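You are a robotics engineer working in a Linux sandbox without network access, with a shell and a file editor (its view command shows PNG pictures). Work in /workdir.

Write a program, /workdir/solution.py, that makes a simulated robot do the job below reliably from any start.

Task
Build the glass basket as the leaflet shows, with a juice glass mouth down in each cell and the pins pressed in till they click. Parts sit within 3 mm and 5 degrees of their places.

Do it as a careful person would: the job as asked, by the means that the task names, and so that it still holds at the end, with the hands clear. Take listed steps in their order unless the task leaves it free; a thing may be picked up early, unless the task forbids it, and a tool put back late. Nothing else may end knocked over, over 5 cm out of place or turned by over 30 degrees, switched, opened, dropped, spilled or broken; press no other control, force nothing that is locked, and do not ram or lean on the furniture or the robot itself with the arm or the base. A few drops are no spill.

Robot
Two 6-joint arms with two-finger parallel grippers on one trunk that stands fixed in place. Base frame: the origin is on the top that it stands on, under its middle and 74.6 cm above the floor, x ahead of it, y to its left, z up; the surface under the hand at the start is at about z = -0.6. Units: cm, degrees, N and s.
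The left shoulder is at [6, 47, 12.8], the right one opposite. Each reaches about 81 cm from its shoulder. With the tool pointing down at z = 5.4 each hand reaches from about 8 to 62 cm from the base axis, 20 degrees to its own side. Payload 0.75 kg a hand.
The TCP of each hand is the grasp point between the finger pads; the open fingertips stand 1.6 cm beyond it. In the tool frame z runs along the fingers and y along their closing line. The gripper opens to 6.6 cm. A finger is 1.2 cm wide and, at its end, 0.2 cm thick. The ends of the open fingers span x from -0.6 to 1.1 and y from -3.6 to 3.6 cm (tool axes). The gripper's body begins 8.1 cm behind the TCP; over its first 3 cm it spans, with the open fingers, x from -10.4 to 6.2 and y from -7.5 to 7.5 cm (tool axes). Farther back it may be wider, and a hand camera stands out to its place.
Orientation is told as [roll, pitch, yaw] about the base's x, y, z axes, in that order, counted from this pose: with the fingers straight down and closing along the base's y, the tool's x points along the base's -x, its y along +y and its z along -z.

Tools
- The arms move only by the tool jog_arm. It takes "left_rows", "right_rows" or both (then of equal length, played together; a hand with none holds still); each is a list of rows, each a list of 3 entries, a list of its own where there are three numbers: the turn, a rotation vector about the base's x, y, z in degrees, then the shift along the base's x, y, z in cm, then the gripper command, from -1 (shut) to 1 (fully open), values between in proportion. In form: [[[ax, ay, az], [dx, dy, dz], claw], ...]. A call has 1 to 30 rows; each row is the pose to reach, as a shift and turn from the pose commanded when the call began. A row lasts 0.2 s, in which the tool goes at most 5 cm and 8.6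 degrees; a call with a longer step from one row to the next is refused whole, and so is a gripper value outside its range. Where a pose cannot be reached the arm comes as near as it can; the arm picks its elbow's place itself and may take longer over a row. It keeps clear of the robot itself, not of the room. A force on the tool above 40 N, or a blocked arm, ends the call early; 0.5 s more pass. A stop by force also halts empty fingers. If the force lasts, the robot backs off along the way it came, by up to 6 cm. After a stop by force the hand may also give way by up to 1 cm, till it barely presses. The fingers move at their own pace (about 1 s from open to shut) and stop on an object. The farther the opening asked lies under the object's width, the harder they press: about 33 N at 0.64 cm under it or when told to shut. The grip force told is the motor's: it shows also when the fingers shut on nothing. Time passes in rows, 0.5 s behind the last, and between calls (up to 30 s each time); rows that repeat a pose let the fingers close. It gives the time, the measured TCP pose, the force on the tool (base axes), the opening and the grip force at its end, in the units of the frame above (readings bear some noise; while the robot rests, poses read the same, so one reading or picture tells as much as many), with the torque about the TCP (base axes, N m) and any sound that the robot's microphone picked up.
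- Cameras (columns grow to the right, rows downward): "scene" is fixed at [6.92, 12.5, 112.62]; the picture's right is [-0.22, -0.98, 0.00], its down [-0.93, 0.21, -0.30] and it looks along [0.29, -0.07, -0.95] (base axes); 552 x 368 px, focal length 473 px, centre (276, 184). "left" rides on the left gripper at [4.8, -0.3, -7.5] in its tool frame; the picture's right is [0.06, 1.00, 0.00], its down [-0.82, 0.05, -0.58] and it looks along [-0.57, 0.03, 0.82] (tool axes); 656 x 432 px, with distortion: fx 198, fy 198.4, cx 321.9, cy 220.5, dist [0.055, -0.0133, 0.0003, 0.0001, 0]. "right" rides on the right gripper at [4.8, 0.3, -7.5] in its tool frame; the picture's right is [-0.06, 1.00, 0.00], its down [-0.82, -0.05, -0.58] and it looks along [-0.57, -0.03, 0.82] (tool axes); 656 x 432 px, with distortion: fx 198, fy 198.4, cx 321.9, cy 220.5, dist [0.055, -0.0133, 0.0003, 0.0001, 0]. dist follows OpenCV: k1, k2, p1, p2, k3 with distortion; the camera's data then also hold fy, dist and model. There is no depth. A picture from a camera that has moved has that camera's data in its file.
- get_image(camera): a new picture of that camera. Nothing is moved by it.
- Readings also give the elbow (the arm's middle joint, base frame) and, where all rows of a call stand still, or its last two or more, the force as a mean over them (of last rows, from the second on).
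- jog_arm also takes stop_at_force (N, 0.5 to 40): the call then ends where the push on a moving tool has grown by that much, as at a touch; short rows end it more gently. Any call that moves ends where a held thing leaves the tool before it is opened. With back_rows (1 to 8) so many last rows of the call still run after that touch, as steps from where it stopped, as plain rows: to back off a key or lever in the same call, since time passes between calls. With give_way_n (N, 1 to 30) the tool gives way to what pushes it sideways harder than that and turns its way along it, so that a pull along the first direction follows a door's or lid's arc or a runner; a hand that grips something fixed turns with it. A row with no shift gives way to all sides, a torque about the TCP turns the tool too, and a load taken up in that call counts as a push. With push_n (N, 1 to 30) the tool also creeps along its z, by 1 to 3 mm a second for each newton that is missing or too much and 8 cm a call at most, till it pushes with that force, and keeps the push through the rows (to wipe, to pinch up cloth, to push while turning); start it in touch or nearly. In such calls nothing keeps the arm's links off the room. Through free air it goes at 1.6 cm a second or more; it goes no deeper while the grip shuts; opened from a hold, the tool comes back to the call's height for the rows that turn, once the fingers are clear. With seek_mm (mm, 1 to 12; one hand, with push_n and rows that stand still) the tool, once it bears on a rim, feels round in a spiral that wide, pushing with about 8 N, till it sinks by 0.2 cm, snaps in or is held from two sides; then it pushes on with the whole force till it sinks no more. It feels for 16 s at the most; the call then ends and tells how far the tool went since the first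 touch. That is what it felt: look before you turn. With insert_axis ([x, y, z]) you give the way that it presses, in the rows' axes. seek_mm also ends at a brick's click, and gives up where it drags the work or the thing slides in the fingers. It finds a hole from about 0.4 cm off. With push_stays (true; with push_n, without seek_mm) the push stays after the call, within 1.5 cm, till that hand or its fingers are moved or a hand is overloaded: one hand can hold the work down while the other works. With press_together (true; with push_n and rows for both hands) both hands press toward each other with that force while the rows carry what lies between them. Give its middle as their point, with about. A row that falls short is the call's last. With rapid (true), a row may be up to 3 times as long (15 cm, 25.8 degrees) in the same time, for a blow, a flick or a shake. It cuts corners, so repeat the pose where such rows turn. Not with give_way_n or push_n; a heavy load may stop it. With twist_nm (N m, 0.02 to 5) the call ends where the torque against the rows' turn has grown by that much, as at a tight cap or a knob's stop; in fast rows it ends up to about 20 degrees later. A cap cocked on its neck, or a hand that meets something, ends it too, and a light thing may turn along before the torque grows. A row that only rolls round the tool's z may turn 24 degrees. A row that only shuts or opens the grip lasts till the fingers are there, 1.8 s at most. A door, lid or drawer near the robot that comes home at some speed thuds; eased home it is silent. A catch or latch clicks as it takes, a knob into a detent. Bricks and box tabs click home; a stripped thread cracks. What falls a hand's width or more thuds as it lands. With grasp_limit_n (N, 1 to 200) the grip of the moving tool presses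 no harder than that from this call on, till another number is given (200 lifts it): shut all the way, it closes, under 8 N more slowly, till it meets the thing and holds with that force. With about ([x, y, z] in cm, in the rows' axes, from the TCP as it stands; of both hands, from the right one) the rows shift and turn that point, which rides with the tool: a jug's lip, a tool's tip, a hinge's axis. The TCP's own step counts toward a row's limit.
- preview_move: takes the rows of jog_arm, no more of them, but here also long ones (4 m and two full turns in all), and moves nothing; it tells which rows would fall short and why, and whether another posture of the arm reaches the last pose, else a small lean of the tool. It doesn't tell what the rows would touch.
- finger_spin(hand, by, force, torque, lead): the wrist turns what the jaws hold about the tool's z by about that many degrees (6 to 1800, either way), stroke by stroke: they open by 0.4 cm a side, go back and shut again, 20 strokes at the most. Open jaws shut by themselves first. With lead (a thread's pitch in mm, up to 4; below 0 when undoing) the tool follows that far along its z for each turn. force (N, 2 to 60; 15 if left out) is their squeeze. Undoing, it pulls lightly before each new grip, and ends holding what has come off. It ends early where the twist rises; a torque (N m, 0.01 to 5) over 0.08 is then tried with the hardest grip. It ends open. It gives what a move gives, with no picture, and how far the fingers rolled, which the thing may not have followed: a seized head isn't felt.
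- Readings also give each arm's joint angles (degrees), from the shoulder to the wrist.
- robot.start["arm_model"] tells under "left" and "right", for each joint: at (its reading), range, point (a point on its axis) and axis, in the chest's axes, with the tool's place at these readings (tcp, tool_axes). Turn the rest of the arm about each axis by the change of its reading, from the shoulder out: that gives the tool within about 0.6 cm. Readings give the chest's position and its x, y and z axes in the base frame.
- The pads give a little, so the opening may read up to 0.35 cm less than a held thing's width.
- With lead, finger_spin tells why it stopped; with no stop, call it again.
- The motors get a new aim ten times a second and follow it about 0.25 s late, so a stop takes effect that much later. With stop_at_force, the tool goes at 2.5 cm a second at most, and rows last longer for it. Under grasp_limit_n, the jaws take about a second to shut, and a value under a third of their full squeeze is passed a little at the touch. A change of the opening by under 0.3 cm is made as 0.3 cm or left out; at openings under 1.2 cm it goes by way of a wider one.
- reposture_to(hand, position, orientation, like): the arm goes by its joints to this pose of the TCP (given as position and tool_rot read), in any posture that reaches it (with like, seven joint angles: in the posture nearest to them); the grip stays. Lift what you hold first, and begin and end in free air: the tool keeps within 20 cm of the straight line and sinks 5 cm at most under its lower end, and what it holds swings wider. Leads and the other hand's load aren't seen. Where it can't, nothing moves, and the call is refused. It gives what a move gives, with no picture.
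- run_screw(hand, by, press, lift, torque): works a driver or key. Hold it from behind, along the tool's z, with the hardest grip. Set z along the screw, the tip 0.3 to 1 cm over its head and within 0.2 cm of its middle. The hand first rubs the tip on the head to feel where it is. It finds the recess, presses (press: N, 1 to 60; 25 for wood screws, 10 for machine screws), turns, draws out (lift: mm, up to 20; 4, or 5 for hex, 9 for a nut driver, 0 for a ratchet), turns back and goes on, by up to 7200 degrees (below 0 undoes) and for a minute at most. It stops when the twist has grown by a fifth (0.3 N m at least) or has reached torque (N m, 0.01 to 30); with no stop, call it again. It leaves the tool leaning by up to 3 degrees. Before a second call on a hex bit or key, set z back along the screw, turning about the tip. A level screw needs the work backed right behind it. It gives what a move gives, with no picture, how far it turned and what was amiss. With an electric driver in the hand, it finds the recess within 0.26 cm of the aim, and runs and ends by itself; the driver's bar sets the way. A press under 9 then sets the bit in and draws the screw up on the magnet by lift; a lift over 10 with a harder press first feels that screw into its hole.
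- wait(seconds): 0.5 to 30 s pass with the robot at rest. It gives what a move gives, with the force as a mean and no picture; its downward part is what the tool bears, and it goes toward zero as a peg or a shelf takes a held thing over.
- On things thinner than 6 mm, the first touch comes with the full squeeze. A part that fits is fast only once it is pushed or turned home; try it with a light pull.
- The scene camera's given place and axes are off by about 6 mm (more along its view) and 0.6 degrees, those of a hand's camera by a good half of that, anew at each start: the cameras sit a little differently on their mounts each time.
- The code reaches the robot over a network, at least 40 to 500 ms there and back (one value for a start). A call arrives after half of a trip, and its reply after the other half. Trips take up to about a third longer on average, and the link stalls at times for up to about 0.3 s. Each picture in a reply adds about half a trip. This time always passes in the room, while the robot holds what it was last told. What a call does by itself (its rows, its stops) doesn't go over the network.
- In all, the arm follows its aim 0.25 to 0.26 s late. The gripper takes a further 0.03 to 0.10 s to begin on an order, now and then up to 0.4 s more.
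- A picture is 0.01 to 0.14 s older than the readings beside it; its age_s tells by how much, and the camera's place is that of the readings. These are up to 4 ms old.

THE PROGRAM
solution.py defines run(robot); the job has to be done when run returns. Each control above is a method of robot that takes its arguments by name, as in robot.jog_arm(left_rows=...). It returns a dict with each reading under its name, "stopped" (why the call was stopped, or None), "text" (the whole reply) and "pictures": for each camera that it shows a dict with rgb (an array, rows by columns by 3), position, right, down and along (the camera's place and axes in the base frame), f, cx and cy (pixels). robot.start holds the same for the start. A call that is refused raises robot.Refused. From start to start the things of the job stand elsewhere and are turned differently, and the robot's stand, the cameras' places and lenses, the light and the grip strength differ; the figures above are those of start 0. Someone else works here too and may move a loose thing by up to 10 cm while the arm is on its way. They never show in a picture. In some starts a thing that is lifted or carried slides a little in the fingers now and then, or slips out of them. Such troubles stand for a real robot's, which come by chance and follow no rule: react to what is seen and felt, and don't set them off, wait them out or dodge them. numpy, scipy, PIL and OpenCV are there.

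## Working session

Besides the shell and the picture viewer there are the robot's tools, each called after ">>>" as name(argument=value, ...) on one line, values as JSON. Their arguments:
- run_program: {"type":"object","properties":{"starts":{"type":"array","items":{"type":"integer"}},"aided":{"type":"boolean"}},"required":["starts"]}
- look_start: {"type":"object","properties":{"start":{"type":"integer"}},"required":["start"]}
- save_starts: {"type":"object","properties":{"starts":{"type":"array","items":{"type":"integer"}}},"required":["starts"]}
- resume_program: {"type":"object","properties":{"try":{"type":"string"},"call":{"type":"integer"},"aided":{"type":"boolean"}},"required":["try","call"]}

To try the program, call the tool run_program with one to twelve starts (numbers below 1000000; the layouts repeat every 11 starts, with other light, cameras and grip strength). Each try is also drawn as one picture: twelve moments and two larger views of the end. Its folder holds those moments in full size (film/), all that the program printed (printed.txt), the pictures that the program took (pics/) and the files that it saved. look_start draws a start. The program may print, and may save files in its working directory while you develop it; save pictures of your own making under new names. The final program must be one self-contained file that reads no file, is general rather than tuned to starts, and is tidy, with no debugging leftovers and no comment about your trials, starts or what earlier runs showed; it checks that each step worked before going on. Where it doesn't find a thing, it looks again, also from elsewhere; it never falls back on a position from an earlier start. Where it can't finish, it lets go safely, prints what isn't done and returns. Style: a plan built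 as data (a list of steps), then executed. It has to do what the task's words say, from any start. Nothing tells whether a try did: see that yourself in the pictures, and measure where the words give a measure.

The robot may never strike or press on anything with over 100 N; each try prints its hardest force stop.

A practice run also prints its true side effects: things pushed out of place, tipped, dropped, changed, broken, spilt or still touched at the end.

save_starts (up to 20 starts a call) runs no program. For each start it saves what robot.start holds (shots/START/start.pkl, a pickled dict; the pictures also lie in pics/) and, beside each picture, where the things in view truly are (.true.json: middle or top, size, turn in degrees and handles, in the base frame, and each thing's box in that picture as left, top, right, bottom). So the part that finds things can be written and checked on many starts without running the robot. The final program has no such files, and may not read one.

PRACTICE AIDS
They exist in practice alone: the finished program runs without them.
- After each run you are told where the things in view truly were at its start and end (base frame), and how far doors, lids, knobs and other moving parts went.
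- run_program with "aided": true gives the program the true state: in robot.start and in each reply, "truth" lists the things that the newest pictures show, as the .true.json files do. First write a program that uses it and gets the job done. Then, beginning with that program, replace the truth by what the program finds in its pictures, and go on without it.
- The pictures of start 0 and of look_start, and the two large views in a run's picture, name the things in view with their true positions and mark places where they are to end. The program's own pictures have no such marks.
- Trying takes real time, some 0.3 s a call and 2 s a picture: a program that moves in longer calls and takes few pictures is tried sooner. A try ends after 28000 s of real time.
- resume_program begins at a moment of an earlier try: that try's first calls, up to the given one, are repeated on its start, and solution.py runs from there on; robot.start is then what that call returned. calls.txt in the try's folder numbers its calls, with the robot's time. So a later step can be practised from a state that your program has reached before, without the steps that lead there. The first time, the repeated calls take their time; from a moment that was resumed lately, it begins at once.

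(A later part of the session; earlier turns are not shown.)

```bash
cd /workdir && cat src/f_arm.py src/g_scene.py
```

```text
# ---------------------------------------------------------------- arms

UPPER_ARM, FOREARM, HAND, ELBOW_BEND = 30.59, 30.0, 20.0, 11.3
JOINT_PLAY = np.array([0.2, 0.65, 0.5, 0.2, 0.25, 0.15])
JOINT_DOUBT = (1.0, 0.8, 0.8, 1.0, 2.5, 3.5, 0.4, 0.4, 0.4, 0.4)
TOOL_DOUBT = (0.08, 0.08, 0.1, 0.4, 0.4, 0)
WOBBLE = np.array([0.08, 0.08, 0.08, 0.2, 0.2, 0.2])
MOUNT_DOUBT = (0.25, 0.25, 0.7, 0.35, 0.35, 0.35)
FULL_GAP = 6.6
FINGERTIPS = pose((0.38, 0, 1.6))
JOINT_LOW = np.array([-170, -25, 24, -155, 15, -170])
JOINT_HIGH = np.array([170, 69, 160, 155, 123, 170])
JOINT_EASE = np.array([10, 15, 25, 40, 15, 50])


class Arm:
    """An arm's kinematics, with the errors by which its readings are off."""

    def __init__(self, belief, shoulder):
        self.belief, self.shoulder, self.part = belief, shoulder, belief.claim(len(JOINT_DOUBT))
        belief.loosen(self.part, JOINT_DOUBT)

    def links(self, joints):
        """The frames behind the six joints."""
        waist = pose(self.shoulder, rot(joints[0] * EZ))
        upper = waist @ pose(axes=rot((joints[1] + ELBOW_BEND) * EY))
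        elbow = upper @ pose(UPPER_ARM * EZ, rot((joints[2] - ELBOW_BEND) * EY))
        fore = elbow @ pose(FOREARM * EZ, rot(joints[3] * EZ))
        wrist = fore @ pose(axes=rot(joints[4] * EY))
        return waist, upper, elbow, fore, wrist, wrist @ pose(HAND * EZ, rot(joints[5] * EZ))

    def forward(self, joints):
        return self.links(joints)[-1]

    def inverse(self, tool, longest=UPPER_ARM + FOREARM - 0.005):
        wrist = apply(tool, -HAND * EZ) - self.shoulder
        span = np.clip(norm(wrist), 5, longest)
        rise = math.degrees(math.atan2(norm(wrist[:2]), wrist[2]))
        upper, fore = (rise + sign * math.degrees(math.acos((a * a + span * span - b * b) / (2 * a * span)))
                       for sign, a, b in ((-1, UPPER_ARM, FOREARM), (1, FOREARM, UPPER_ARM)))
        rest = (rot(bearing(wrist) * EZ) @ rot(fore * EY)).T @ tool[:3, :3]
        return np.array([bearing(wrist), upper - ELBOW_BEND, fore - upper + ELBOW_BEND,
                         bearing(rest[:, 2]), lean(rest), bearing(rest[2] * (-1, 1, 0))])

    def errors(self, reading, point):
        """How a point on the tool moves with each joint's offset, and with its sag under gravity."""
        links = np.array(self.links(self.inverse(reading)))
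        axes, origins = links[range(6), :3, (2, 1, 1, 2, 1, 2)], links[:, :3, 3]
        offsets = np.c_[np.radians(np.cross(axes, point - origins)), axes].T
        loads = np.cross(axes, reading[:3, 3] - origins)[1:5, 2] / (50, 30, HAND, HAND)
        return np.c_[offsets, offsets[:, 1:5] * loads]

    def corrected(self, reading):
        return moved(reading, self.errors(reading, reading[:3, 3]) @ self.belief.mean[self.part])

    def take(self, reading):
        self.reading, self.joints, self.slopes = reading, self.inverse(reading), self.errors(reading, reading[:3, 3])

    @property
    def pose(self):
        return moved(self.reading, self.slopes @ self.belief.mean[self.part])

    def sensitivity(self, point):
        result = self.belief.sensitivity(point)
        result[:, self.part] = self.errors(self.reading, point)
        return result


def strain(joints):
    """Nothing for an easy posture, up to 1 for each joint near its limit, and much beyond it."""
    spare = np.minimum(joints - JOINT_LOW, JOINT_HIGH - joints) / JOINT_EASE
    return (np.maximum(1 - spare, 0) ** 2 + 100 * np.maximum(-spare, 0)).sum()


class Trouble(Exception):
    """A step did not go as it should."""


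class Hand(Body):
    """A gripper and its camera. Its poses are true ones, not the arm's readings."""

    def __init__(self, robot, belief, side):
        start, picture = robot.start, robot.start["pictures"][side]
        self.robot, self.side = robot, side
        self.arm = Arm(belief, np.add(start["chest position"], start["arm_model"][side]["point"][1]))
        self.arm.take(self.reading_in(start))
        self.wobble = Body(belief, self.arm, np.eye(4), WOBBLE)
        super().__init__(belief, self.wobble, np.eye(4), TOOL_DOUBT)
        mount = pose(picture["position"], np.array([picture[key] for key in ("right", "down", "along")]).T)
        self.camera = Body(belief, self, inv(self.arm.reading) @ mount, MOUNT_DOUBT)
        self.gap, self.opening = start[side + "_finger_gap"], FULL_GAP
        self.slack, self.view, self.load = np.zeros(6), None, None

    def reading_in(self, reply):
        turn = Rotation.from_euler("xyz", reply[self.side + "_tool_rot"], degrees=True)
        return pose(reply[self.side + "_position"], turn.as_matrix() @ FINGERS_DOWN)

    def take(self, reply):
        reading = self.reading_in(reply)
        keep = math.exp(-norm(gap_to(reading, self.arm.reading) / (20, 20, 20, 50, 50, 50)))
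        self.belief.loosen(self.wobble.part, WOBBLE * math.sqrt(1 - keep ** 2), keep)
        self.arm.take(reading)
        self.gap, self.view = reply[self.side + "_finger_gap"], None

    def look(self):
        if self.view is None:
            self.view = View(self.robot.get_image(camera=self.side)["pictures"][self.side], self)
        return self.view

    def joints_for(self, goal):
        reading = goal
        for _ in range(3):
            reading = goal @ inv(self.wobble.local @ self.local) @ inv(self.arm.corrected(reading)) @ reading
        return self.arm.inverse(reading)

    def solid(self, tool, gap):
        """The gripper at a pose, with the forearm behind it."""
        return Shape().add(gripper_shape(round(gap, 1)), tool).add(FOREARM_SHAPE, self.arm.links(self.arm.inverse(tool))[3])

    def play(self, path, free=True, **options):
        """Run through joint angles, each command leading by the play that friction gives its joint.

        After a move in free air, what the arm is still off counts as sag and is made up for in the next.
        """
        arm, last, slack = self.arm, self.arm.joints, self.slack
        commands = [arm.forward(last + slack)]
        for joints in path:
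            step = joints - last
            slack = slack + np.minimum(np.abs(step) / 0.12, 1) ** 2 * (JOINT_PLAY * np.sign(step) - slack)
            start, way, last = commands[-1], gap_to(arm.forward(joints + slack), commands[-1]), joints
            count = math.ceil(max(norm(way[:3]) / 4.9, norm(way[3:]) / 8.4, 1e-3))
            commands += [moved(start, way * (k + 1) / count) for k in range(count)]
        for first in range(0, len(commands) - 1, 30):
            ways = [gap_to(command, commands[first]) for command in commands[first + 1:first + 31]]
            rows = [[way[3:].tolist(), way[:3].tolist(), float(2 * self.opening / FULL_GAP - 1)] for way in ways]
            reply = self.robot.jog_arm(**{self.side + "_rows": rows}, **options)
            self.take(reply)
            if reply["stopped"]:
                self.slack = np.zeros(6)
                raise Trouble(f"the {self.side} arm was stopped: {reply['stopped']}")
        self.slack = slack if free else last + slack - arm.joints
        return reply

    def swing(self, corners):
        """Go from one set of joint angles to the next, easing in and out."""
        path = []
        for start, end in pairwise([self.arm.joints] + corners):
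            way = gap_to(self.arm.forward(end), self.arm.forward(start))
            count = 1 + math.ceil(max(norm(way[:3]) / 2.8, norm(way[3:]) / 5.2))
            path += [start + (end - start) * (1 - math.cos(math.pi * (k + 1) / count)) / 2 for k in range(count)]
        self.play(path + path[-1:])

    def slide(self, goal, pace=0.8, free=True):
        """Go in a straight line, by pace cm a row."""
        start, way = self.pose, gap_to(goal, self.pose)
        count = math.ceil(max(norm(way[:3]) / pace, norm(way[3:]) / 4, 1))
        path = [self.joints_for(moved(start, way * (k + 1) / count)) for k in range(count)]
        return self.play(path + path[-1:], free)

    def trim(self, goal, within=0.12, point=FINGERTIPS):
        """Bring a point of the tool over its goal; its height matters less."""
        for _ in range(4):
            if norm(gap_to(goal @ point, self.pose @ point) / (1, 1, 2.5, 10, 10, 10)) < within:
                break
            self.slide(goal)

    def grip(self, opening, **options):
        self.opening = np.clip(opening, 0, FULL_GAP)
        self.play([self.arm.joints] * 3, free=False, **options)


# ---------------------------------------------------------------- the things on the table

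Kind = namedtuple("Kind", "name shape height turns grips", defaults=((0,), ()))
Grip = namedtuple("Grip", "tool width spare cost skew", defaults=(0,))
ROUND, EITHER_WAY = tuple(range(0, 360, 15)), (0, 180)
SEATED = (0.05, 0.05, 0.02, 0.5, 0.5, 0.5)
NUDGED = (0.25, 0.25, 0.01, 0.02, 0.02, 0.8)
ANYWHERE = (5, 5, 0.03, 0.05, 0.05, 15)
SLIPPED = (0.3, 0.03, 0.3, 0.7, 4, 0.7)
WIDE_REACHES, CLOSE_REACHES = (12, 8, 6, 4, 4, 3, 2, 2), (6, 4, 3, 2, 2)


def pinch(tip, heading, tilt):
    return pose(tip, aim(heading, tilt)) @ inv(FINGERTIPS)


def overturned(height):
    return pose(-height * EZ, rot(180 * EX))


def divider_grips(offsets):
    return [Grip(pinch((0, -offset, -1.9 + 0.06 * abs(skew)), 90, tilt), DIVIDER_THICKNESS, 1.3,
                 (offset / 7) ** 2 + ((tilt - 20) / 35) ** 2 + (skew / 9) ** 2, skew)
            for offset, tilt, skew in product(offsets, (10, 20, 30, 38), (0, 4, -4, 8, -8, 12, -12))]


GLASS_GRIPS = [Grip(pinch(-2.3 * EZ, 0, tilt), 2 * GLASS_BASE + 0.2, 2, ((tilt - 10) / 35) ** 2) for tilt in (0, 10, 20, 28, 35, 42)]
MOUTH_GRIPS = [Grip(overturned(GLASS_HEIGHT) @ pinch(-2.3 * EZ, 0, tilt), 2 * GLASS_MOUTH, 2, (tilt / 20) ** 2) for tilt in (0, 10)]
FRAME_GRIPS = [Grip(pinch((0, INNER[1] + WALL / 2, -2.8), heading, tilt), WALL, 1.6, ((tilt - 10) / 35) ** 2)
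               for heading, tilt in product((0, 180), (0, 10, 20))]
PIN_GRIPS = [Grip(pinch(-0.75 * EZ, 0, tilt) @ pose(0.7 * EZ), 2 * HEAD_RADIUS, 1.5, ((tilt - 25) / 35) ** 2) for tilt in (15, 25, 35, 45, 53, 60, 67)]
TAG_GRIPS = [Grip(pinch(-1.1 * EZ, 0, tilt) @ pose(0.8 * EZ), 2 * TAG_HALF, 1.6, ((tilt - 15) / 35) ** 2) for tilt in (5, 15, 25, 35)]

BASKET = Kind("basket", basket_shape(), BASKET_HEIGHT)
RACK = Kind("rack", rack_shape(), 0)
LEAFLET = Kind("leaflet", leaflet_shape(), 0)
FRAME = Kind("frame", frame_shape(), FRAME_HEIGHT + TAB_LENGTH, EITHER_WAY, FRAME_GRIPS)
LONG_DIVIDER = Kind("long divider", divider_shape("blue", INNER[1] - 0.1, GROOVE[1]), DIVIDER_HEIGHT,
                    EITHER_WAY, divider_grips((0, 1.2, 5.6)))
SHORT_DIVIDER = Kind("short divider", Shape().add(divider_shape("yellow", INNER[0] - 0.1, GROOVE[0]), overturned(DIVIDER_HEIGHT)),
                     DIVIDER_HEIGHT, EITHER_WAY, divider_grips((-0.6, 0.3, 4.7)))
GLASS = Kind("glass", glass_shape(), GLASS_HEIGHT, ROUND, GLASS_GRIPS)
PIN = Kind("pin", pin_shape(), PIN_HEIGHT, ROUND, PIN_GRIPS)
TAG = Kind("tag", slab_shape("orange", TAG_HALF, TAG_HEIGHT, TAG_THICKNESS, 0.3), TAG_HEIGHT, (0,), TAG_GRIPS)
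LANDMARKS = (BASKET.name, RACK.name, FRAME.name)

IN_RACK = ([(kind, pose((k * RACK_PITCH, 0, RACK_FLOOR + DIVIDER_HEIGHT)))
            for k, kind in enumerate((LONG_DIVIDER, LONG_DIVIDER, SHORT_DIVIDER, SHORT_DIVIDER))]
           + [(PIN, pose(PIN_BLOCK * (1, 1, 0) + (a * PIN_PITCH / 2, b * PIN_PITCH / 2, RACK_FLOOR + PIN_HEIGHT)))
              for a, b in product((-1, 1), repeat=2)]
           + [(TAG, pose(TAG_STAND + TAG_HEIGHT * EZ))])


def clearance(points, blocks):
    """The least distance from the points to the blocks; below zero inside one."""
    halves = 1 / norm(blocks[:, :3, :3])
    middle = points.mean(0)
    near = ((np.abs(blocks[:, :3, :3] @ middle + blocks[:, :3, 3]) - 1) * halves).max(1) < norm(points - middle).max() + 3
    blocks, halves = blocks[near], halves[near]
    inside = (points @ blocks[:, :3, :3].reshape(-1, 3).T).reshape(len(points), len(blocks), 3) + blocks[:, :3, 3]
    beyond = (np.abs(inside) - 1) * halves
    return np.maximum(np.maximum(beyond[..., 0], beyond[..., 1]), beyond[..., 2]).min(initial=3)


class Thing(Body):
    def __init__(self, belief, kind, base, local, spread):
        super().__init__(belief, base, local, spread)
        self.kind, self.built_in = kind, False


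class Scene:
    """The hands and all the things found so far."""

    def __init__(self, robot):
        self.belief, self.things = Belief(), []
        self.left, self.right = self.hands = [Hand(robot, self.belief, side) for side in ("left", "right")]
        self.table = Body(self.belief, self.belief, pose(-0.6 * EZ), (0, 0, 1, 0.1, 0.1, 0))

    def other(self, hand):
        return self.left if hand is self.right else self.right

    def all(self, kind):
        return [thing for thing in self.things if thing.kind is kind]

    def the(self, kind):
        return self.all(kind)[0]

    def add(self, kind, base, local, spread):
        self.things.append(Thing(self.belief, kind, base, local, spread))
        return self.things[-1]

    def surroundings(self, hand, *left_out):
        """The blocks of all that a hand can hit, or that can hide something from it."""
        shape = Shape()
        if hand:
            other = self.other(hand)
            shape.add(other.solid(other.pose, other.gap), edges=False)
        shape.block((-8, -6, 0), (6.5, 6, 15))
        shape.block((-50, -90, -20), (90, 90, self.table.pose[2, 3] - 0.1))
        for thing in self.things:
            if thing not in left_out:
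                shape.add(thing.kind.shape, thing.pose, edges=False)
        return shape

    def model(self, hand, thing):
        """A thing's shape with what stands in it, amid its surroundings."""
        back = inv(thing.pose)
        shape = Shape().add(thing.kind.shape).add(self.surroundings(hand, thing), back, edges=False)
        if thing.kind is RACK:
            for part in self.things:
                if part.base is thing:
                    shape.add(part.kind.shape, part.local)
        return shape

    def sensitivity(self, hand, thing):
        point = thing.pose[:3, 3]
        result = thing.sensitivity(point) - hand.camera.sensitivity(point)
        if thing.kind.name not in LANDMARKS or thing.base in self.hands:
            result[:, :thing.part.start] = result[:, thing.part.stop:] = 0
        return result

    def sight(self, hand, thing, least=0.45, tries=8):
        """Refine a thing's pose from a hand's picture. Tells whether it is there."""
        view, shape, prior = hand.look(), self.model(hand, thing), thing.pose
        sensitivity = self.sensitivity(hand, thing)
        doubt = self.belief.doubt(sensitivity)
        best = view.fit(shape, prior, doubt, np.zeros(6), CLOSE_REACHES)
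        for k, step in enumerate(np.random.default_rng(0).multivariate_normal(np.zeros(6), 2 * doubt, tries)):
            if best.score < 0.68:
                best = max(best, view.fit(shape, prior, doubt, step * (k > 0), WIDE_REACHES), key=lambda fit: fit.score)
        if best.score < least or best.count < 20:
            return False
        self.belief.learn(sensitivity, best)
        return True

    def seek(self, hand, thing, span, turn, least=0.5):
        """Search a hand's picture for a thing that has kept its level. Tells whether it is found."""
        view, shape, before, fits = hand.look(), self.model(hand, thing), thing.pose, []
        guesses = [moved(before, np.r_[0, 0, 0, yaw * EZ]) for yaw in range(-turn, turn + 1, 4)]
        for guess in view.search(shape, guesses, span, 10):
            thing.put(thing.base, guess, ANYWHERE)
            doubt = self.belief.doubt(self.sensitivity(hand, thing))
            fits.append((view.fit(self.model(hand, thing), guess, doubt, np.zeros(6), WIDE_REACHES), guess))
        best, guess = max(fits, key=lambda entry: entry[0].score * min(1, entry[0].count / 60))
        found = best.score > least and best.count > 30
        thing.put(thing.base, guess if found else before, ANYWHERE)
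        if found:
            self.belief.learn(self.sensitivity(hand, thing), best)
        return found

    def calibrate(self, hand):
        """Find how the camera sits on its mount, from the fingertips in its picture."""
        view, tool, shape = hand.look(), hand.pose, fingertips_shape(hand.gap)
        view.clear[:] = 1
        sensitivity = hand.sensitivity(tool[:3, 3]) - hand.camera.sensitivity(tool[:3, 3])
        best = max((view.fit(shape, tool, self.belief.doubt(sensitivity), np.r_[depth * hand.camera.pose[:3, 2], 0, 0, 0],
                             (16,) + WIDE_REACHES) for depth in (-1.4, -0.7, 0, 0.7, 1.4)), key=lambda fit: fit.score)
        hand.view = None
        if best.score > 0.65:
            self.belief.learn(sensitivity, best)
        return best.score > 0.65
```

```bash
cd /workdir && cat src/h_moves.py src/i_steps.py dev/trace.py dev/show.py dev/lib.py dev/mk.sh
```

```text
# ---------------------------------------------------------------- getting about

Way = namedtuple("Way", "cost part place hand grip tool", defaults=(None,) * 5)
IMPOSSIBLE = 60


def room(hand, tool, gap, blocks, loaded=False):
    points = hand.solid(tool, gap).points
    if loaded and hand.load:
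        shape = hand.load.kind.shape
        own = shape.points[~np.isin(shape.kinds, REPEATING)]
        points = np.vstack([points, apply(tool @ hand.load.local, own[::1 + len(own) // 150])])
    return clearance(points, blocks)


def travel(scene, hand, goal):
    """Take a hand and its load to a pose, rising as far as it takes to pass over things."""
    arm, blocks = hand.arm, scene.surroundings(hand, hand.load).blocks
    ends = [arm.inverse(hand.pose), arm.inverse(goal)]

    def risk(start, end):
        way = gap_to(arm.forward(end), arm.forward(start))
        length = norm(way[:3]) + norm(way[3:]) / 6
        path = np.linspace(start, end, 2 + int(length / 2))
        rooms = np.array([room(hand, arm.forward(joints), hand.gap, blocks, True) for joints in path])
        return length * (0.05 + np.mean(np.maximum(2 - rooms, 0) ** 3) + 0.05 * strain(end))

    lifts = [[arm.inverse(raised(tool, height), 58.5) if height else end for height in (0, 4, 8, 13)]
             for tool, end in zip((hand.pose, goal), ends)]
    risks = [[risk(end, lift) for lift in own] for own, end in zip(lifts, ends)]
    first, last = min(product(range(4), repeat=2), key=lambda pair: risks[0][pair[0]] + risks[1][pair[1]]
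                      + risk(lifts[0][pair[0]], lifts[1][pair[1]]))
    corners = [arm.forward(own[k]) for own, k in zip(lifts, (first, last)) if k]
    hand.swing([hand.joints_for(tool) for tool in corners + [goal]])


def vantage(scene, hand, point, distance, heading, tilt):
    """A pose near the one asked for from which the hand sees a point free of its fingers."""
    blocks = scene.surroundings(hand, hand.load).blocks
    sight_line = pose(apply(hand.camera.local, 0 * EZ) + distance * unit((-0.1, 0, 1)))

    def option(turn, lift):
        tool = pose(point, aim(heading + turn, tilt + lift)) @ inv(sight_line)
        crowding = max(0, 3 - room(hand, tool, hand.gap, blocks, True))
        return (turn / 60) ** 2 + (lift / 20) ** 2 + strain(hand.arm.inverse(tool)) + 5 * crowding, tool

    return min((option(*pair) for pair in product(range(-60, 61, 15), range(-24, 33, 8))), key=lambda entry: entry[0])[1]


def look_at(scene, hand, point, distance, heading, tilt):
    goal = vantage(scene, hand, point, distance, heading, tilt)
    if norm(gap_to(goal, hand.pose) / (2, 2, 2, 8, 8, 8)) > 1:
        travel(scene, hand, goal)
    if hand.load is None and hand.opening < FULL_GAP:
        hand.grip(FULL_GAP)


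def inward(hand):
    """+1 if the other arm is to this one's left, else -1."""
    return -np.sign(hand.arm.shoulder[1])


def stand_by(scene, hand):
    """Park a hand on its own side, watching the basket."""
    look_at(scene, hand, apply(scene.the(BASKET).pose, 0 * EZ), 38, 70 * inward(hand), 42)


def best_turn(hand, kind, frame, grip, gap, rise, blocks):
    """The cost and the tool's pose for the easiest of a part's like-looking turns."""
    options = []
    for yaw in kind.turns:
        tool = frame @ flat(0, 0, 0, yaw) @ grip
        options.append((sum(strain(hand.arm.inverse(raised(tool, height))) for height in (0, rise)) / 2, tool))
    best = (math.inf, None)
    for cost, tool in sorted(options, key=lambda entry: entry[0]):
        if cost < min(best[0], 12):
            cost += (hand.arm.inverse(tool)[5] / 200) ** 2 + 15 * max(0, 0.6 - room(hand, tool, gap, blocks)) ** 2
            best = min(best, (cost, tool), key=lambda entry: entry[0])
    return best


def skewed(grip):
    """The tool's pose for picking: it may lean across a plate, which comes in line as it lifts."""
    return moved(grip.tool, np.r_[0, 0, 0, grip.skew * EY], apply(grip.tool, 0.9 * EZ))


def choose(scene, step, parts, places):
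    """Match parts to places, each with its best hand and grip, and give the easiest of these ways."""
    kind, base, ways = step.kind, scene.the(step.base), defaultdict(lambda: Way(IMPOSSIBLE))
    blocks = [scene.surroundings(None, part).blocks for part in parts]
    for hand, grip in product(scene.hands, kind.grips):
        outs = [best_turn(hand, kind, part.pose, skewed(grip), min(FULL_GAP, grip.width + grip.spare), step.lift, own)
                for part, own in zip(parts, blocks)]
        ins = [best_turn(hand, kind, raised(base.pose @ place, step.let_go), grip.tool, grip.width + 0.7, step.stops[0], blocks[0])
               for place in places]
        for (i, (out, tool)), (j, (into, _)) in product(enumerate(outs), enumerate(ins)):
            if grip.cost + out + into < ways[i, j].cost:
                ways[i, j] = Way(grip.cost + out + into, parts[i], places[j], hand, grip, inv(parts[i].pose) @ tool)
    costs = [[ways[i, j].cost for j in range(len(places))] for i in range(len(parts))]
    way = min((ways[pair] for pair in zip(*linear_sum_assignment(costs))), key=lambda way: way.cost)
    if way.cost >= IMPOSSIBLE:
        raise Trouble(f"no hand can bring a {kind.name} to its place")
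    return way


# ---------------------------------------------------------------- finding things

DETOURS = ((0, 0, 0), (0, 0, 35), (6, 6, -30), (-6, -6, 0), (6, -6, 20), (-6, 6, -20))


def find(scene, hand, thing, focus, distance, heading, tilt, least=0.5):
    """Look for a thing round where it is expected, from several sides if need be."""
    for x, y, turn in DETOURS:
        look_at(scene, hand, apply(thing.pose, focus) + (x, y, 0), distance, heading + turn, tilt)
        if scene.seek(hand, thing, 6 if (x, y, turn) == DETOURS[0] else 12, 28, least):
            return
    raise Trouble(f"the {thing.kind.name} is not to be seen")


def survey(scene):
    left, right = scene.hands
    for hand in scene.hands:
        scene.calibrate(hand)
    basket = scene.add(BASKET, scene.table, flat(32, 2, BASKET_HEIGHT), ANYWHERE)
    frame = scene.add(FRAME, scene.table, flat(33, 35, FRAME.height), ANYWHERE)
    leaflet = scene.add(LEAFLET, scene.table, flat(52, 36, 0), ANYWHERE)
    rack = scene.add(RACK, scene.table, flat(50, 2, 0), ANYWHERE)
    for kind, local in IN_RACK:
        scene.add(kind, rack, local, SEATED)
    find(scene, left, frame, 0 * EZ, 32, -40, 5)
    find(scene, left, leaflet, -8 * EY, 32, -30, 25, 0.45)
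    find(scene, left, basket, 0 * EZ, 32, -55, 20)
    find(scene, left, rack, (4, -6, 3), 32, -20, 35, 0.4)
    stand_by(scene, left)
    scene.sight(left, basket)
    stand_by(scene, right)
    if not scene.sight(right, basket, 0.55, 30):
        find(scene, right, basket, 0 * EZ, 38, 70, 42)
    look_at(scene, right, apply(rack.pose, (4, -10, 3)), 30, 15, 35)
    scene.sight(right, rack)


def refresh(scene, thing, *hands):
    """Bring a landmark up to date from these hands' pictures."""
    thing.loosen(NUDGED)
    if not any([scene.sight(hand, thing, 0.35 if thing.kind is RACK else 0.48) for hand in hands]):
        raise Trouble(f"the {thing.kind.name} is not where it was")


# ---------------------------------------------------------------- handling

def grasp(hand, part, grip, tool):
    """Shut the fingers on a part; they bring it in line with their pads."""
    hand.grip(0)
    if abs(hand.gap - grip.width + 0.1) > 0.45:
        raise Trouble(f"the fingers missed the {part.kind.name}")
    off = gap_to(inv(hand.pose) @ part.pose @ tool, np.eye(4)) * (1, 0, 1, 0, 1, 0)
    turn = tool @ inv(skewed(grip))
    part.settle(hand, moved(np.eye(4), off) @ inv(turn @ grip.tool), np.zeros(6))
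    hand.load = part


def take(scene, step, way):
    hand, part = way.hand, way.part
    depth = part.pose[2, 3] - (part.pose @ way.tool @ FINGERTIPS)[2, 3]
    stand_by(scene, scene.other(hand))
    travel(scene, hand, raised(part.pose @ way.tool, depth + 2))
    refresh(scene, part.base, hand)
    part.loosen(step.loose)
    if not scene.sight(hand, part):
        raise Trouble(f"the {part.kind.name} is not where it was")
    goal = part.pose @ way.tool
    hand.grip(way.grip.width + way.grip.spare)
    hand.trim(raised(goal, depth + 0.7), 0.2)
    hand.slide(goal)
    hand.trim(goal)
    grasp(hand, part, way.grip, way.tool)
    hand.slide(raised(hand.pose, step.lift))


def check_load(scene, hand, *eyes):
    part = hand.load
    part.loosen(SLIPPED, hand.pose @ pose(0.8 * EZ))
    if not any([scene.sight(eye, part) for eye in eyes]):
        raise Trouble(f"the {part.kind.name} is not in the fingers as it was")


def set_in(scene, step, way):
    hand, part, base = way.hand, way.part, scene.the(step.base)
    other, blocks = scene.other(hand), scene.surroundings(None, part).blocks
    tool = best_turn(hand, part.kind, base.pose @ way.place, inv(part.local), hand.gap + 0.7, step.stops[0], blocks)[1]
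    place = inv(base.pose) @ tool @ part.local

    def goal(height):
        return raised(base.pose @ place @ inv(part.local), height)

    travel(scene, hand, goal(step.stops[0]))
    for height in step.stops:
        hand.trim(goal(height), 0.3, part.local @ pose(-part.kind.height * EZ))
        refresh(scene, base, other, hand)
        check_load(scene, hand, hand, other)
    hand.trim(goal(step.depths[0]), 0.1, part.local @ pose(-part.kind.height * EZ))
    for height in step.depths[1:]:
        hand.slide(goal(height), 0.5, free=False)
        if gap_to(hand.pose, goal(height))[2] > 0.7:
            break
    hand.grip(way.grip.width + 0.8)
    hand.load = None
    part.put(base, part.pose, SEATED)
    hand.slide(raised(hand.pose, 4))
    hand.grip(FULL_GAP)
    refresh(scene, base, other, hand)
    part.settle(base, place, (0.1, 0.1, 0.4, 2, 2, 1))
    scene.sight(other, part)
    scene.sight(hand, part)
    print(part.kind.name, gap_to(inv(place) @ part.local, np.eye(4)).round(2))
    part.built_in = True


Step = namedtuple("Step", "kind base places loose lift stops depths let_go")
DIVIDER_TOP = FLOOR + DIVIDER_HEIGHT
PLAN = [
    Step(LONG_DIVIDER, BASKET, [flat(x, 0, DIVIDER_TOP) for x in (GROOVE[0], -GROOVE[0])],
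         (0.08, 0.2, 0.02, 0.1, 2, 0.4), 3.4, (8,), (6.3, 4.5, 3, 1.5, -0.2), 0),
    Step(SHORT_DIVIDER, BASKET, [flat(0, y, DIVIDER_TOP, 90) for y in (GROOVE[1], -GROOVE[1])],
         (0.08, 0.2, 0.02, 0.1, 2, 0.4), 3.4, (8,), (6.3, 4.5, 3, 1.5, -0.2), 0),
]


def run(robot):
    scene = Scene(robot)
    survey(scene)
    for step in PLAN:
        places = list(step.places)
        while places:
            way = choose(scene, step, [part for part in scene.all(step.kind) if not part.built_in], places)
            take(scene, step, way)
            set_in(scene, step, way)
            places = [place for place in places if place is not way.place]
    for hand in scene.hands:
        stand_by(scene, hand)


# ======================================================== development tracing
import pickle, traceback, sys, time
np.set_printoptions(suppress=True, linewidth=250, precision=2)
_T = dict(n=0, t=0, depth=0); _MOVES = []; _FITS = []; _LOG = open('log.txt', 'w')
def _log(*a): print(f"{_T['n']:4d} {_T['t']:6.1f}", ' ' * _T['depth'], *a, file=_LOG, flush=True)
class _Robot:
    def __init__(s, r): s.r, s.start, s.Refused = r, r.start, r.Refused
    def __getattr__(s, name):
        def call(**k):
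            _T['n'] += 1; r = getattr(s.r, name)(**k); _T['t'] = r.get('t', _T['t'])
            if name != 'get_image': _T['reply'] = r
            extra = {a: b for a, b in r.items() if a not in s.start and 'mean' not in a}
            if extra or r.get('stopped'): _log('!!', r.get('stopped'), extra)
            return r
        return call
def _wrap(owner, name, after=None, before=None):
    old = globals()[name] if owner is None else getattr(owner, name)
    def new(*a, **k):
        st = before(*a, **k) if before else None
        _T['depth'] += 1
        try: r = old(*a, **k)
        finally: _T['depth'] -= 1
        if after: after(r, st, *a, **k)
        return r
    globals().__setitem__(name, new) if owner is None else setattr(owner, name, new)
_wrap(View, '__init__', lambda r, st, v, p, h: v.__dict__.update(n=_T['n']))
_wrap(View, 'fit', lambda r, st, v, *a: _T.setdefault('fits', []).append(r))
def _seen(word):
    def before(sc, h, th, *a, **k): _T['fits'] = []; return th.pose
    def after(r, st, sc, h, th, *a, **k):
        b = max(_T['fits'], key=lambda f: f.score, default=None)
        if b is None: return _log(word, h.side, th.kind.name, r, 'no fits')
        _log(word, h.side, f'pic{h.view.n}', th.kind.name, r, f'{b.score:.2f} n{b.count} x{len(_T["fits"])}', gap_to(b.pose, st), 'at', th.pose[:3, 3])
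        _FITS.append(dict(n=h.view.n, side=h.side, kind=th.kind.name, ok=r, score=b.score, pose=th.pose if r else b.pose, tool=h.pose, camera=h.camera.pose, gap=h.gap, all=[(t.kind.name, t.pose) for t in sc.things if t is not th]))
    _wrap(Scene, word, after, before)
_seen('sight'); _seen('seek')
_wrap(Scene, 'calibrate', lambda r, st, sc, h: _log('calibrate', h.side, r, sc.belief.mean[h.camera.part]))
_wrap(Scene, '__init__', lambda r, st, sc, *a: _T.update(scene=sc))
_wrap(Hand, 'play', lambda r, st, h, path, free=True, **k: _MOVES.append(dict(n=_T['n'], side=h.side, q0=st[0], slack=st[1], path=np.array(path), q=h.arm.joints, free=free, load=h.load is not None, play=np.array(getattr(h, 'lead', JOINT_PLAY)))), lambda h, *a, **k: (h.arm.joints, h.slack))
_wrap(Hand, 'slide', lambda r, st, h, goal, *a, **k: _log('slide', h.side, goal[:3, 3], 'off', gap_to(h.pose, goal), 'F', r[h.side + '_ft_force'], 'gap', h.gap))
_wrap(Hand, 'grip', lambda r, st, h, o, **k: _log('grip', h.side, round(o, 2), h.gap, _T['reply'][h.side + '_finger_force'], 'moved', gap_to(h.pose, st)), lambda h, *a, **k: h.pose)
_wrap(None, 'travel', lambda r, st, sc, h, goal, *a, **k: _log('travel', h.side, goal[:3, 3], 'off', gap_to(h.pose, goal), 'q', h.arm.joints.round()))
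_wrap(None, 'choose', lambda w, st, *a: _log('== choose', w.part.kind.name, f'{w.cost:.1f}', w.hand.side, 'tip', (w.grip.tool @ FINGERTIPS)[:3, 3], 'tilt', round(180 - lean(w.grip.tool)), 'skew', w.grip.skew, 'from', w.part.pose[:3, 3], 'to', w.place[:3, 3]))
Trouble.__init__ = lambda s, m='': (_log('?? TROUBLE', m), print('??', _T['n'], m), Exception.__init__(s, m))[2]
_run = run
def run(robot):
    t = time.process_time()
    try: _run(_Robot(robot))
    except Exception: print(traceback.format_exc()[-700:]); _log(traceback.format_exc())
    sc = _T['scene']; _log('cal', *[sc.belief.mean[h.arm.part] for h in sc.hands], 'table', sc.table.pose[2, 3], 'cpu', time.process_time() - t)
    pickle.dump(dict(moves=_MOVES, fits=_FITS), open('trace.pkl', 'wb'))
"""show.py RUN cols scale pic pic[:x0,y0,x1,y1] ... : pictures with the fitted models"""
from lib import *
import json
KINDS={k.name:k for k in list(globals().values()) if isinstance(k,Kind)}
def loadpic(d,n):
    f=glob.glob(f'{d}/pics/{n:03d}_*.png')[0]; j=json.load(open(f[:-4]+'.json')); j['rgb']=cv2.imread(f)[:,:,::-1].copy(); return j
def viewof(d,e): return View(loadpic(d,e['n']),NS(pose=e['tool'],gap=e['gap'],camera=NS(pose=e['camera'])))
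def modelof(e):
    sh=Shape().add(KINDS[e['kind']].shape)
    for k,P in e['all']: sh.add(KINDS[k].shape,inv(e['pose'])@P,edges=False)
    return sh
def rundir(r): return sorted(glob.glob(f'runs/{r}') or glob.glob(f'runs/{r}*'))[-1]
if __name__=='__main__':
    if os.path.exists('v/a.png'): os.remove('v/a.png')
    d=rundir(sys.argv[1]); F=pickle.load(open(d+'/trace.pkl','rb'))['fits']; sc=int(sys.argv[3]); ims=[]
    for a in sys.argv[4:]:
        raw=a[0]=='r'; a=a.lstrip('r'); n=int(a.split(':')[0]); E=[e for e in F if e['n']==n]
        if E and not raw:
            v=viewof(d,E[-1]); im=draw(v,[(modelof(e),E[-1]['camera']@inv(e['camera'])@e['pose']) for e in E],sc)
        else: im=cv2.resize((255*(loadpic(d,n)['rgb'][::-1,::-1,::-1]/255)**.8).astype(np.uint8),None,fx=sc,fy=sc,interpolation=cv2.INTER_CUBIC)
        if ':' in a: x0,y0,x1,y1=[int(x)*sc for x in a.split(':')[1].split(',')]; im=im[y0:y1,x0:x1].copy()
        cv2.putText(im,str(n),(3,18),0,.6,(0,0,255),2); ims.append(im)
    tile(ims,int(sys.argv[2]),'v/a.png')
import os; os.environ["OPENBLAS_NUM_THREADS"]="1"
import sys,pickle,glob,time; sys.path.insert(0,'dev')
for f in sorted(glob.glob('src/*.py')): exec(compile(open(f).read(),f,'exec'))
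from tile import tile
np.set_printoptions(suppress=True,linewidth=200,precision=2)
def draw(view,items,scale=1,reach=2):
    im=cv2.resize(np.clip(255*(view.rgb[:,:,::-1]/255)**.8*(.6+.4*view.clear[...,None])+30*(1-view.clear[...,None])*[1,0,0],0,255).astype(np.uint8),None,fx=scale,fy=scale,interpolation=cv2.INTER_CUBIC)
    for sh,T in items:
        i,f,nn,w=view.measure(sh,T,reach); px=view.pixels(apply(T,sh.points[i]))
        for p,q,ww in zip(px,f,w):
            a=((p+.5)*scale).astype(int); im[a[1]-(scale>1):a[1]+1,a[0]-(scale>1):a[0]+1]=(0,255,255) if ww>.2 and norm(p-q)<.8 else (255,0,255)
    return im[::-1,::-1].copy()
from types import SimpleNamespace as NS
def view7(i,k,_c={}):
    from s7 import shots
    if 'L' not in _c: _c['L']=pickle.load(open('dev/lay.pkl','rb'))
    P,M=_c['L'][i]['cams'][k]; return View(shots(i)[k]['pic'],NS(pose=P,gap=6.6,camera=NS(pose=P@M))),_c['L'][i]
cd /workdir; cat src/*.py $1 dev/trace.py > solution.py; python3 -c "compile(open('solution.py').read(),'s','exec')"
```

```bash
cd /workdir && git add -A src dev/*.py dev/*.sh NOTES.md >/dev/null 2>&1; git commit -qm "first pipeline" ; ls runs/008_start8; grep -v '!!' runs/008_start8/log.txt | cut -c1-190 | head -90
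```

```text
calls.txt
film
film.png
log.txt
pics
printed.txt
solution.py
trace.pkl
   1    0.0  calibrate left True [ 0.12 -0.03  0.11  0.    0.63 -0.02]
   2    0.0  calibrate right True [-0.09 -0.02  0.1   0.06 -0.3  -0.19]
   3    3.4  travel left [32.51 35.4  28.96] off [-0.11  0.16  0.32 -0.65  0.93  0.11] q [-22. -15.  94.  -3.  97.  18.]
   4    3.4  seek left pic4 frame False 0.46 n784 x10 [-1.28  3.55 -0.37 -1.8  -0.47 -2.9 ] at [33.   35.    4.35]
   5    7.7  travel left [32.37 35.05 28.96] off [ 0.   -0.06  0.01  0.46 -0.44 -0.45] q [-26. -15.  95.   2.  96. -20.]
   6    7.7  seek left pic6 frame False 0.50 n700 x10 [-1.42  3.63 -0.44 -1.72  0.27 -2.95] at [33.   35.    4.35]
   7   13.9  travel left [38.77 41.59 28.96] off [ 0.19 -0.08 -0.3  -0.48  1.31  0.28] q [-6. -5. 84. -5. 99. 62.]
   8   13.9  seek left pic8 frame False 0.49 n838 x10 [-0.97  3.63 -0.24 -1.78 -1.16 -2.83] at [33.   35.    4.35]
   9   19.0  travel left [29.14 27.19 28.8 ] off [-0.35  0.11  0.12  1.32 -0.45 -0.17] q [-42.  -8.  87.   1. 104.  -1.]
  10   19.0  seek left pic10 frame True 0.60 n872 x10 [-1.59  3.59 -0.68 -1.89  0.62 -3.02] at [31.28 40.01  4.1 ]
  11   24.2  travel left [44.19 32.5  22.05] off [-0.04 -0.01 -0.41 -0.27  0.67 -0.21] q [-18.  -6. 102.  -8.  59.  16.]
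  12   24.2  seek left pic12 leaflet True 0.80 n90 x10 [-4.24  7.96 -0.   -0.01  0.01  9.21] at [47.76 43.96 -0.85]
  13   28.6  travel left [27.99  7.72 29.76] off [ 0.32 -0.16  0.03  0.07 -0.42  0.33] q [-62.   6.  71.   1.  82.  -5.]
  14   28.6  seek left pic14 basket True 0.65 n1031 x10 [-3.26  3.7   0.   -0.08  0.47  1.47] at [28.96  5.74  6.17]
  15   32.7  travel left [43.47  3.37 23.16] off [ 0.08  0.21 -0.43  0.44 -0.28 -0.02] q [-53.  21.  68.  11.  57. -20.]
  16   32.7  seek left pic16 rack True 0.60 n678 x10 [-0.76  6.78 -0.01  0.19 -0.29  8.51] at [49.03  8.78 -0.77]
  17   39.1  travel left [32.27 25.23 29.54] off [-0.06 -0.19  0.96 -0.63  1.69 -0.14] q [-17. -10.  97. -44.  89.  83.]
  18   39.1  sight left pic18 basket True 0.57 n972 x9 [ 0.19 -0.61  0.28 -0.84 -0.26  0.13] at [29.15  5.6   6.11]
  19   44.7  travel right [ 27.59 -13.87  29.41] off [ 0.04 -0.02 -0.14 -0.09  1.2   0.57] q [ 43. -14. 102.  31.  62. -49.]
  20   44.7  sight right pic20 basket True 0.66 n996 x31 [ 0.11 -1.69 -1.68 -2.94 -2.68  1.84] at [28.8   5.46  6.16]
  21   51.2  travel right [43.51 -4.02 21.62] off [-0.07  0.07 -0.53 -1.47 -0.12  0.19] q [ 57.  26.  64. -27.  68.  43.]
  22   51.2  sight right pic22 rack True 0.68 n640 x2 [ 0.49  0.43  0.84  0.52 -1.7  -0.31] at [49.06  8.44 -0.88]
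  22   51.2  == choose long divider 0.1 left tip [ 0.   0.  -1.9] tilt 20 skew 0 from [49.05  8.45  5.52] to [-3.33  0.   -0.8 ]
  23   56.0  travel right [ 27.33 -13.97  29.43] off [ 0.29 -0.13  0.72  0.36  1.31  0.04] q [ 44. -14. 101.  28.  64. -50.]
  24   59.5  travel left [49.03  8.64  9.16] off [-0.27  0.19 -0.93  0.62  0.21 -0.7 ] q [-37.  37.  64. -17.  65.  51.]
  25   59.5  sight left pic25 rack True 0.52 n744 x9 [ 0.03 -0.11 -0.   -0.06 -0.22  0.05] at [49.05  8.38 -0.9 ]
  25   59.5  sight left pic25 long divider True 0.91 n98 x1 [-0.01  0.07 -0.01  0.08 -0.9  -0.04] at [49.03  8.46  5.49]
  26   62.9  grip left 1.7 1.74 0.1 moved [ 0.05  0.06 -0.03  0.13 -0.27  0.  ]
  27   63.9  slide left [49.01  8.65  7.83] off [-0.19  0.09 -0.54  0.3   0.23  0.11] F [9.2, -6.9, -0.1] gap 1.74
  28   64.9  slide left [49.01  8.65  7.83] off [ 0.01 -0.04  0.09 -0.07  0.08  0.08] F [1.6, -0.5, -3.0] gap 1.74
  29   66.5  slide left [49.01  8.65  5.23] off [ 0.03  0.07  0.54 -0.36 -0.39 -0.28] F [0.4, -1.5, 2.3] gap 1.74
  30   67.5  slide left [49.01  8.65  5.23] off [ 0.16  0.01 -0.03 -0.11  0.    0.18] F [-6.1, 5.4, 0.4] gap 1.74
  31   68.5  slide left [49.01  8.65  5.23] off [ 0.06 -0.01 -0.11  0.1  -0.07  0.21] F [6.7, -4.3, -1.6] gap 1.74
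  32   70.2  grip left 0 0.29 32.8 moved [-0.13 -0.01 -0.11  0.31 -0.05 -0.26]
  33   72.0  slide left [48.94  8.63  8.41] off [-0.05  0.11 -0.49  0.41  0.28 -0.04] F [0.0, -0.4, -3.2] gap 0.29
  34   76.2  travel left [25.55  5.65 12.83] off [-0.13 -0.21  0.91 -0.34 -0.43 -0.31] q [-61.  10.  98. -13.  54.  35.]
  35   77.4  slide left [25.55  5.65 12.83] off [ 0.23  0.22 -0.08  0.35 -0.23  0.09] F [0.5, -0.8, 2.6] gap 0.29
  36   78.5  slide left [25.55  5.65 12.83] off [-0.13 -0.09 -0.08 -0.06  0.04 -0.03] F [-1.8, 4.4, -1.6] gap 0.29
  37   78.5  sight right pic37 basket True 0.64 n941 x9 [-0.03  0.02 -0.08 -0.17 -0.01 -0.06] at [28.84  5.6   6.11]
  38   78.5  sight left pic38 basket True 0.62 n914 x9 [ 0.   -0.05  0.04  0.02  0.08  0.15] at [28.82  5.57  6.11]
  38   78.5  sight left pic38 long divider False 0.97 n19 x1 [-0.04 -0.05 -0.12 -1.65 -0.22  0.16] at [25.38  5.41 13.18]
  38   78.5  sight right pic37 long divider True 0.58 n209 x9 [-0.03 -0.08  0.51  0.54  0.38  0.36] at [25.35  5.32 13.69]
  39   81.8  slide left [25.52  5.77 10.62] off [-0.07  0.02  0.11  0.03 -0.06  0.28] F [0.3, -0.9, 2.1] gap 0.29
  40   83.4  slide left [25.52  5.77  8.82] off [-0.05  0.07 -0.04  0.01  0.1  -0.06] F [-0.1, -0.9, 2.8] gap 0.29
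  41   84.8  slide left [25.52  5.77  7.32] off [-0.04  0.11  0.04 -0.02  0.14 -0.03] F [-0.1, -0.9, 1.4] gap 0.29
  42   86.4  slide left [25.52  5.77  5.82] off [-0.01 -0.03  0.05  0.06  0.18  0.  ] F [0.1, 1.1, 3.2] gap 0.29
  43   88.1  slide left [25.52  5.77  4.12] off [ 0.02 -0.09  0.7  -0.67 -0.04  0.03] F [-0.8, 2.6, 13.3] gap 0.29
  44   89.9  grip left 1.2 1.18 0.2 moved [ 0.04 -0.04  0.02 -0.2   0.   -0.01]
  45   91.9  slide left [25.58  5.63  8.83] off [ 0.12 -0.11  0.07 -0.21  0.08 -0.36] F [0.1, -0.3, -4.7] gap 1.18
  46   93.9  grip left 6.6 6.59 0.0 moved [-0.02 -0.04  0.12  0.11  0.09 -0.13]
  46   93.9  sight right pic37 basket True 0.63 n885 x9 [-0.    0.   -0.   -0.01 -0.01 -0.02] at [28.82  5.57  6.11]
  47   93.9  sight left pic47 basket True 0.65 n983 x9 [-0.   -0.1   0.06  0.05  0.06  0.03] at [28.81  5.54  6.09]
  47   93.9  sight right pic37 long divider True 0.51 n268 x9 [-0.3  -0.    0.43 -0.14  1.39  0.23] at [25.18  5.48  5.73]
  47   93.9  sight left pic47 long divider False 0.05 n210 x9 [ 0.   -0.   -0.11 -0.08  0.13 -0.02] at [25.18  5.48  5.73]
  47   93.9  == choose long divider 0.1 left tip [ 0.   0.  -1.9] tilt 20 skew 0 from [51.97  8.82  5.47] to [ 3.33  0.   -0.8 ]
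  48   98.0  travel right [23.43 -9.64 31.89] off [-0.14  0.2  -0.31 -0.65 -0.24  0.2 ] q [ 65. -10.  90.  -0.  67.  -8.]
  49  101.7  travel left [51.94  9.01  9.11] off [-0.05  0.04 -0.42 -0.44  0.23  0.17] q [-34.  43.  54. -18.  69.  52.]
  50  101.7  sight left pic50 rack True 0.51 n844 x9 [ 0.03 -0.02 -0.03 -0.18 -0.12  0.06] at [49.    8.38 -0.93]
  50  101.7  sight left pic50 long divider True 0.90 n98 x1 [ 0.    0.01  0.   -0.37  0.   -0.12] at [51.97  8.85  5.47]
  51  105.2  grip left 1.7 1.74 0.0 moved [ 0.03 -0.03  0.01  0.1   0.02 -0.09]
  52  106.4  slide left [51.94  9.03  7.8 ] off [-0.13  0.09 -0.15  0.2   0.28  0.01] F [3.0, -1.8, 1.9] gap 1.74
  53  108.0  slide left [51.94  9.03  5.2 ] off [0.11 0.03 0.12 0.16 0.29 0.1 ] F [1.6, -1.5, 2.4] gap 1.74
  54  109.0  slide left [51.94  9.03  5.2 ] off [-0.05 -0.07 -0.48  0.17  0.1   0.14] F [8.3, -4.6, -1.5] gap 1.74
  55  110.0  slide left [51.94  9.03  5.2 ] off [ 0.07  0.03  0.01 -0.09 -0.2  -0.34] F [1.2, -0.6, -3.6] gap 1.74
  56  111.5  grip left 0 0.29 33.3 moved [-0.02 -0.07  0.17 -0.12  0.17 -0.06]
  57  113.3  slide left [51.99  9.    8.78] off [ 0.12 -0.19 -0.1   0.29  0.26  0.51] F [2.2, -2.0, -4.6] gap 0.29
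  58  116.7  travel left [32.12  5.75 13.21] off [-0.1  -0.17  0.5  -0.05 -0.64 -0.26] q [-53.  16.  89. -15.  58.  43.]
  59  116.7  sight right pic59 basket True 0.70 n808 x1 [ 0.01 -0.   -0.01  0.05  0.04  0.  ] at [28.82  5.53  6.09]
  60  116.7  sight left pic60 basket True 0.61 n818 x9 [-0.01 -0.03  0.02  0.02 -0.04  0.  ] at [28.81  5.51  6.09]
  60  116.7  sight left pic60 long divider True 0.90 n23 x2 [-0.02 -0.01 -0.02 -2.77 -0.02  0.31] at [32.01  5.44 13.75]
  60  116.7  sight right pic59 long divider False 0.18 n245 x9 [ 0.01  0.01 -0.09  2.52 -0.57  0.11] at [32.01  5.44 13.75]
  61  119.3  slide left [32.16  5.73 11.53] off [-0.01  0.14  0.42 -0.65 -0.26  0.02] F [-2.5, 3.6, 0.1] gap 0.29
  62  120.4  slide left [32.16  5.73 11.53] off [-0.04 -0.05 -0.02  0.05 -0.16 -0.41] F [-4.0, 5.1, -2.3] gap 0.29
  63  122.0  slide left [32.16  5.73  9.73] off [-0.12 -0.14  0.09  0.02  0.13 -0.09] F [0.9, -2.2, 2.0] gap 0.29
  64  123.6  slide left [32.16  5.73  8.23] off [-0.14 -0.    0.1  -0.1   0.45  0.03] F [0.7, -2.1, 2.0] gap 0.29
  65  125.2  slide left [32.16  5.73  6.73] off [-0.06  0.04  0.07 -0.13  0.01 -0.1 ] F [0.3, -2.2, 3.3] gap 0.29
  66  126.8  slide left [32.16  5.73  5.03] off [-0.09  0.18  0.38 -0.56  0.14  0.08] F [0.0, -0.5, 5.1] gap 0.29
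  67  128.7  grip left 1.2 1.18 0.0 moved [-0.   0.  -0.   0.   0.  -0.1]
  68  130.5  slide left [32.08  5.91  9.41] off [-0.06  0.09 -0.06  0.27  0.28  0.08] F [1.2, -0.6, -4.2] gap 1.18
  69  132.3  grip left 6.6 6.59 0.1 moved [ 0.03  0.01  0.09  0.   -0.19 -0.03]
  69  132.3  sight right pic59 basket True 0.61 n821 x9 [ 0.   -0.   -0.    0.01  0.01 -0.01] at [28.82  5.51  6.09]
  70  132.3  sight left pic70 basket True 0.65 n857 x9 [-0.1   0.22  0.03  0.14  0.04  0.3 ] at [28.78  5.59  6.14]
  70  132.3  sight right pic59 long divider False 0.23 n268 x9 [-0.11 -0.   -0.56  0.04 -3.59 -0.06] at [32.11  5.66  5.34]
  70  132.3  sight left pic70 long divider True 0.68 n213 x1 [ 0.07  0.03  1.01 -1.99 -1.15 -0.06] at [32.17  5.69  6.35]
  70  132.3  == choose short divider 0.3 left tip [ 0.  -0.3 -1.9] tilt 20 skew 0 from [54.93  9.32  5.51] to [ 0.    3.83 -0.8 ]
  71  138.0  travel left [54.86  9.8   9.15] off [ 0.37  0.06  0.04 -0.7  -0.26  0.4 ] q [-32.  49.  41. -18.  76.  52.]
  72  138.0  sight left pic72 rack True 0.50 n869 x9 [-0.   -0.04  0.05 -0.12  0.27 -0.14] at [49.06  8.38 -0.87]
  72  138.0  sight left pic72 short divider True 0.96 n130 x1 [ 0.01 -0.01  0.   -0.34  0.24 -0.  ] at [55.    9.27  5.53]
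  73  141.2  grip left 1.7 1.74 0.1 moved [ 0.03 -0.01 -0.01 -0.09 -0.1   0.03]
  74  142.5  slide left [54.93  9.75  7.86] off [-0.37  0.01 -0.34  0.57  0.69 -0.12] F [-0.4, 0.7, 2.1] gap 1.74bash: git: command not found
```

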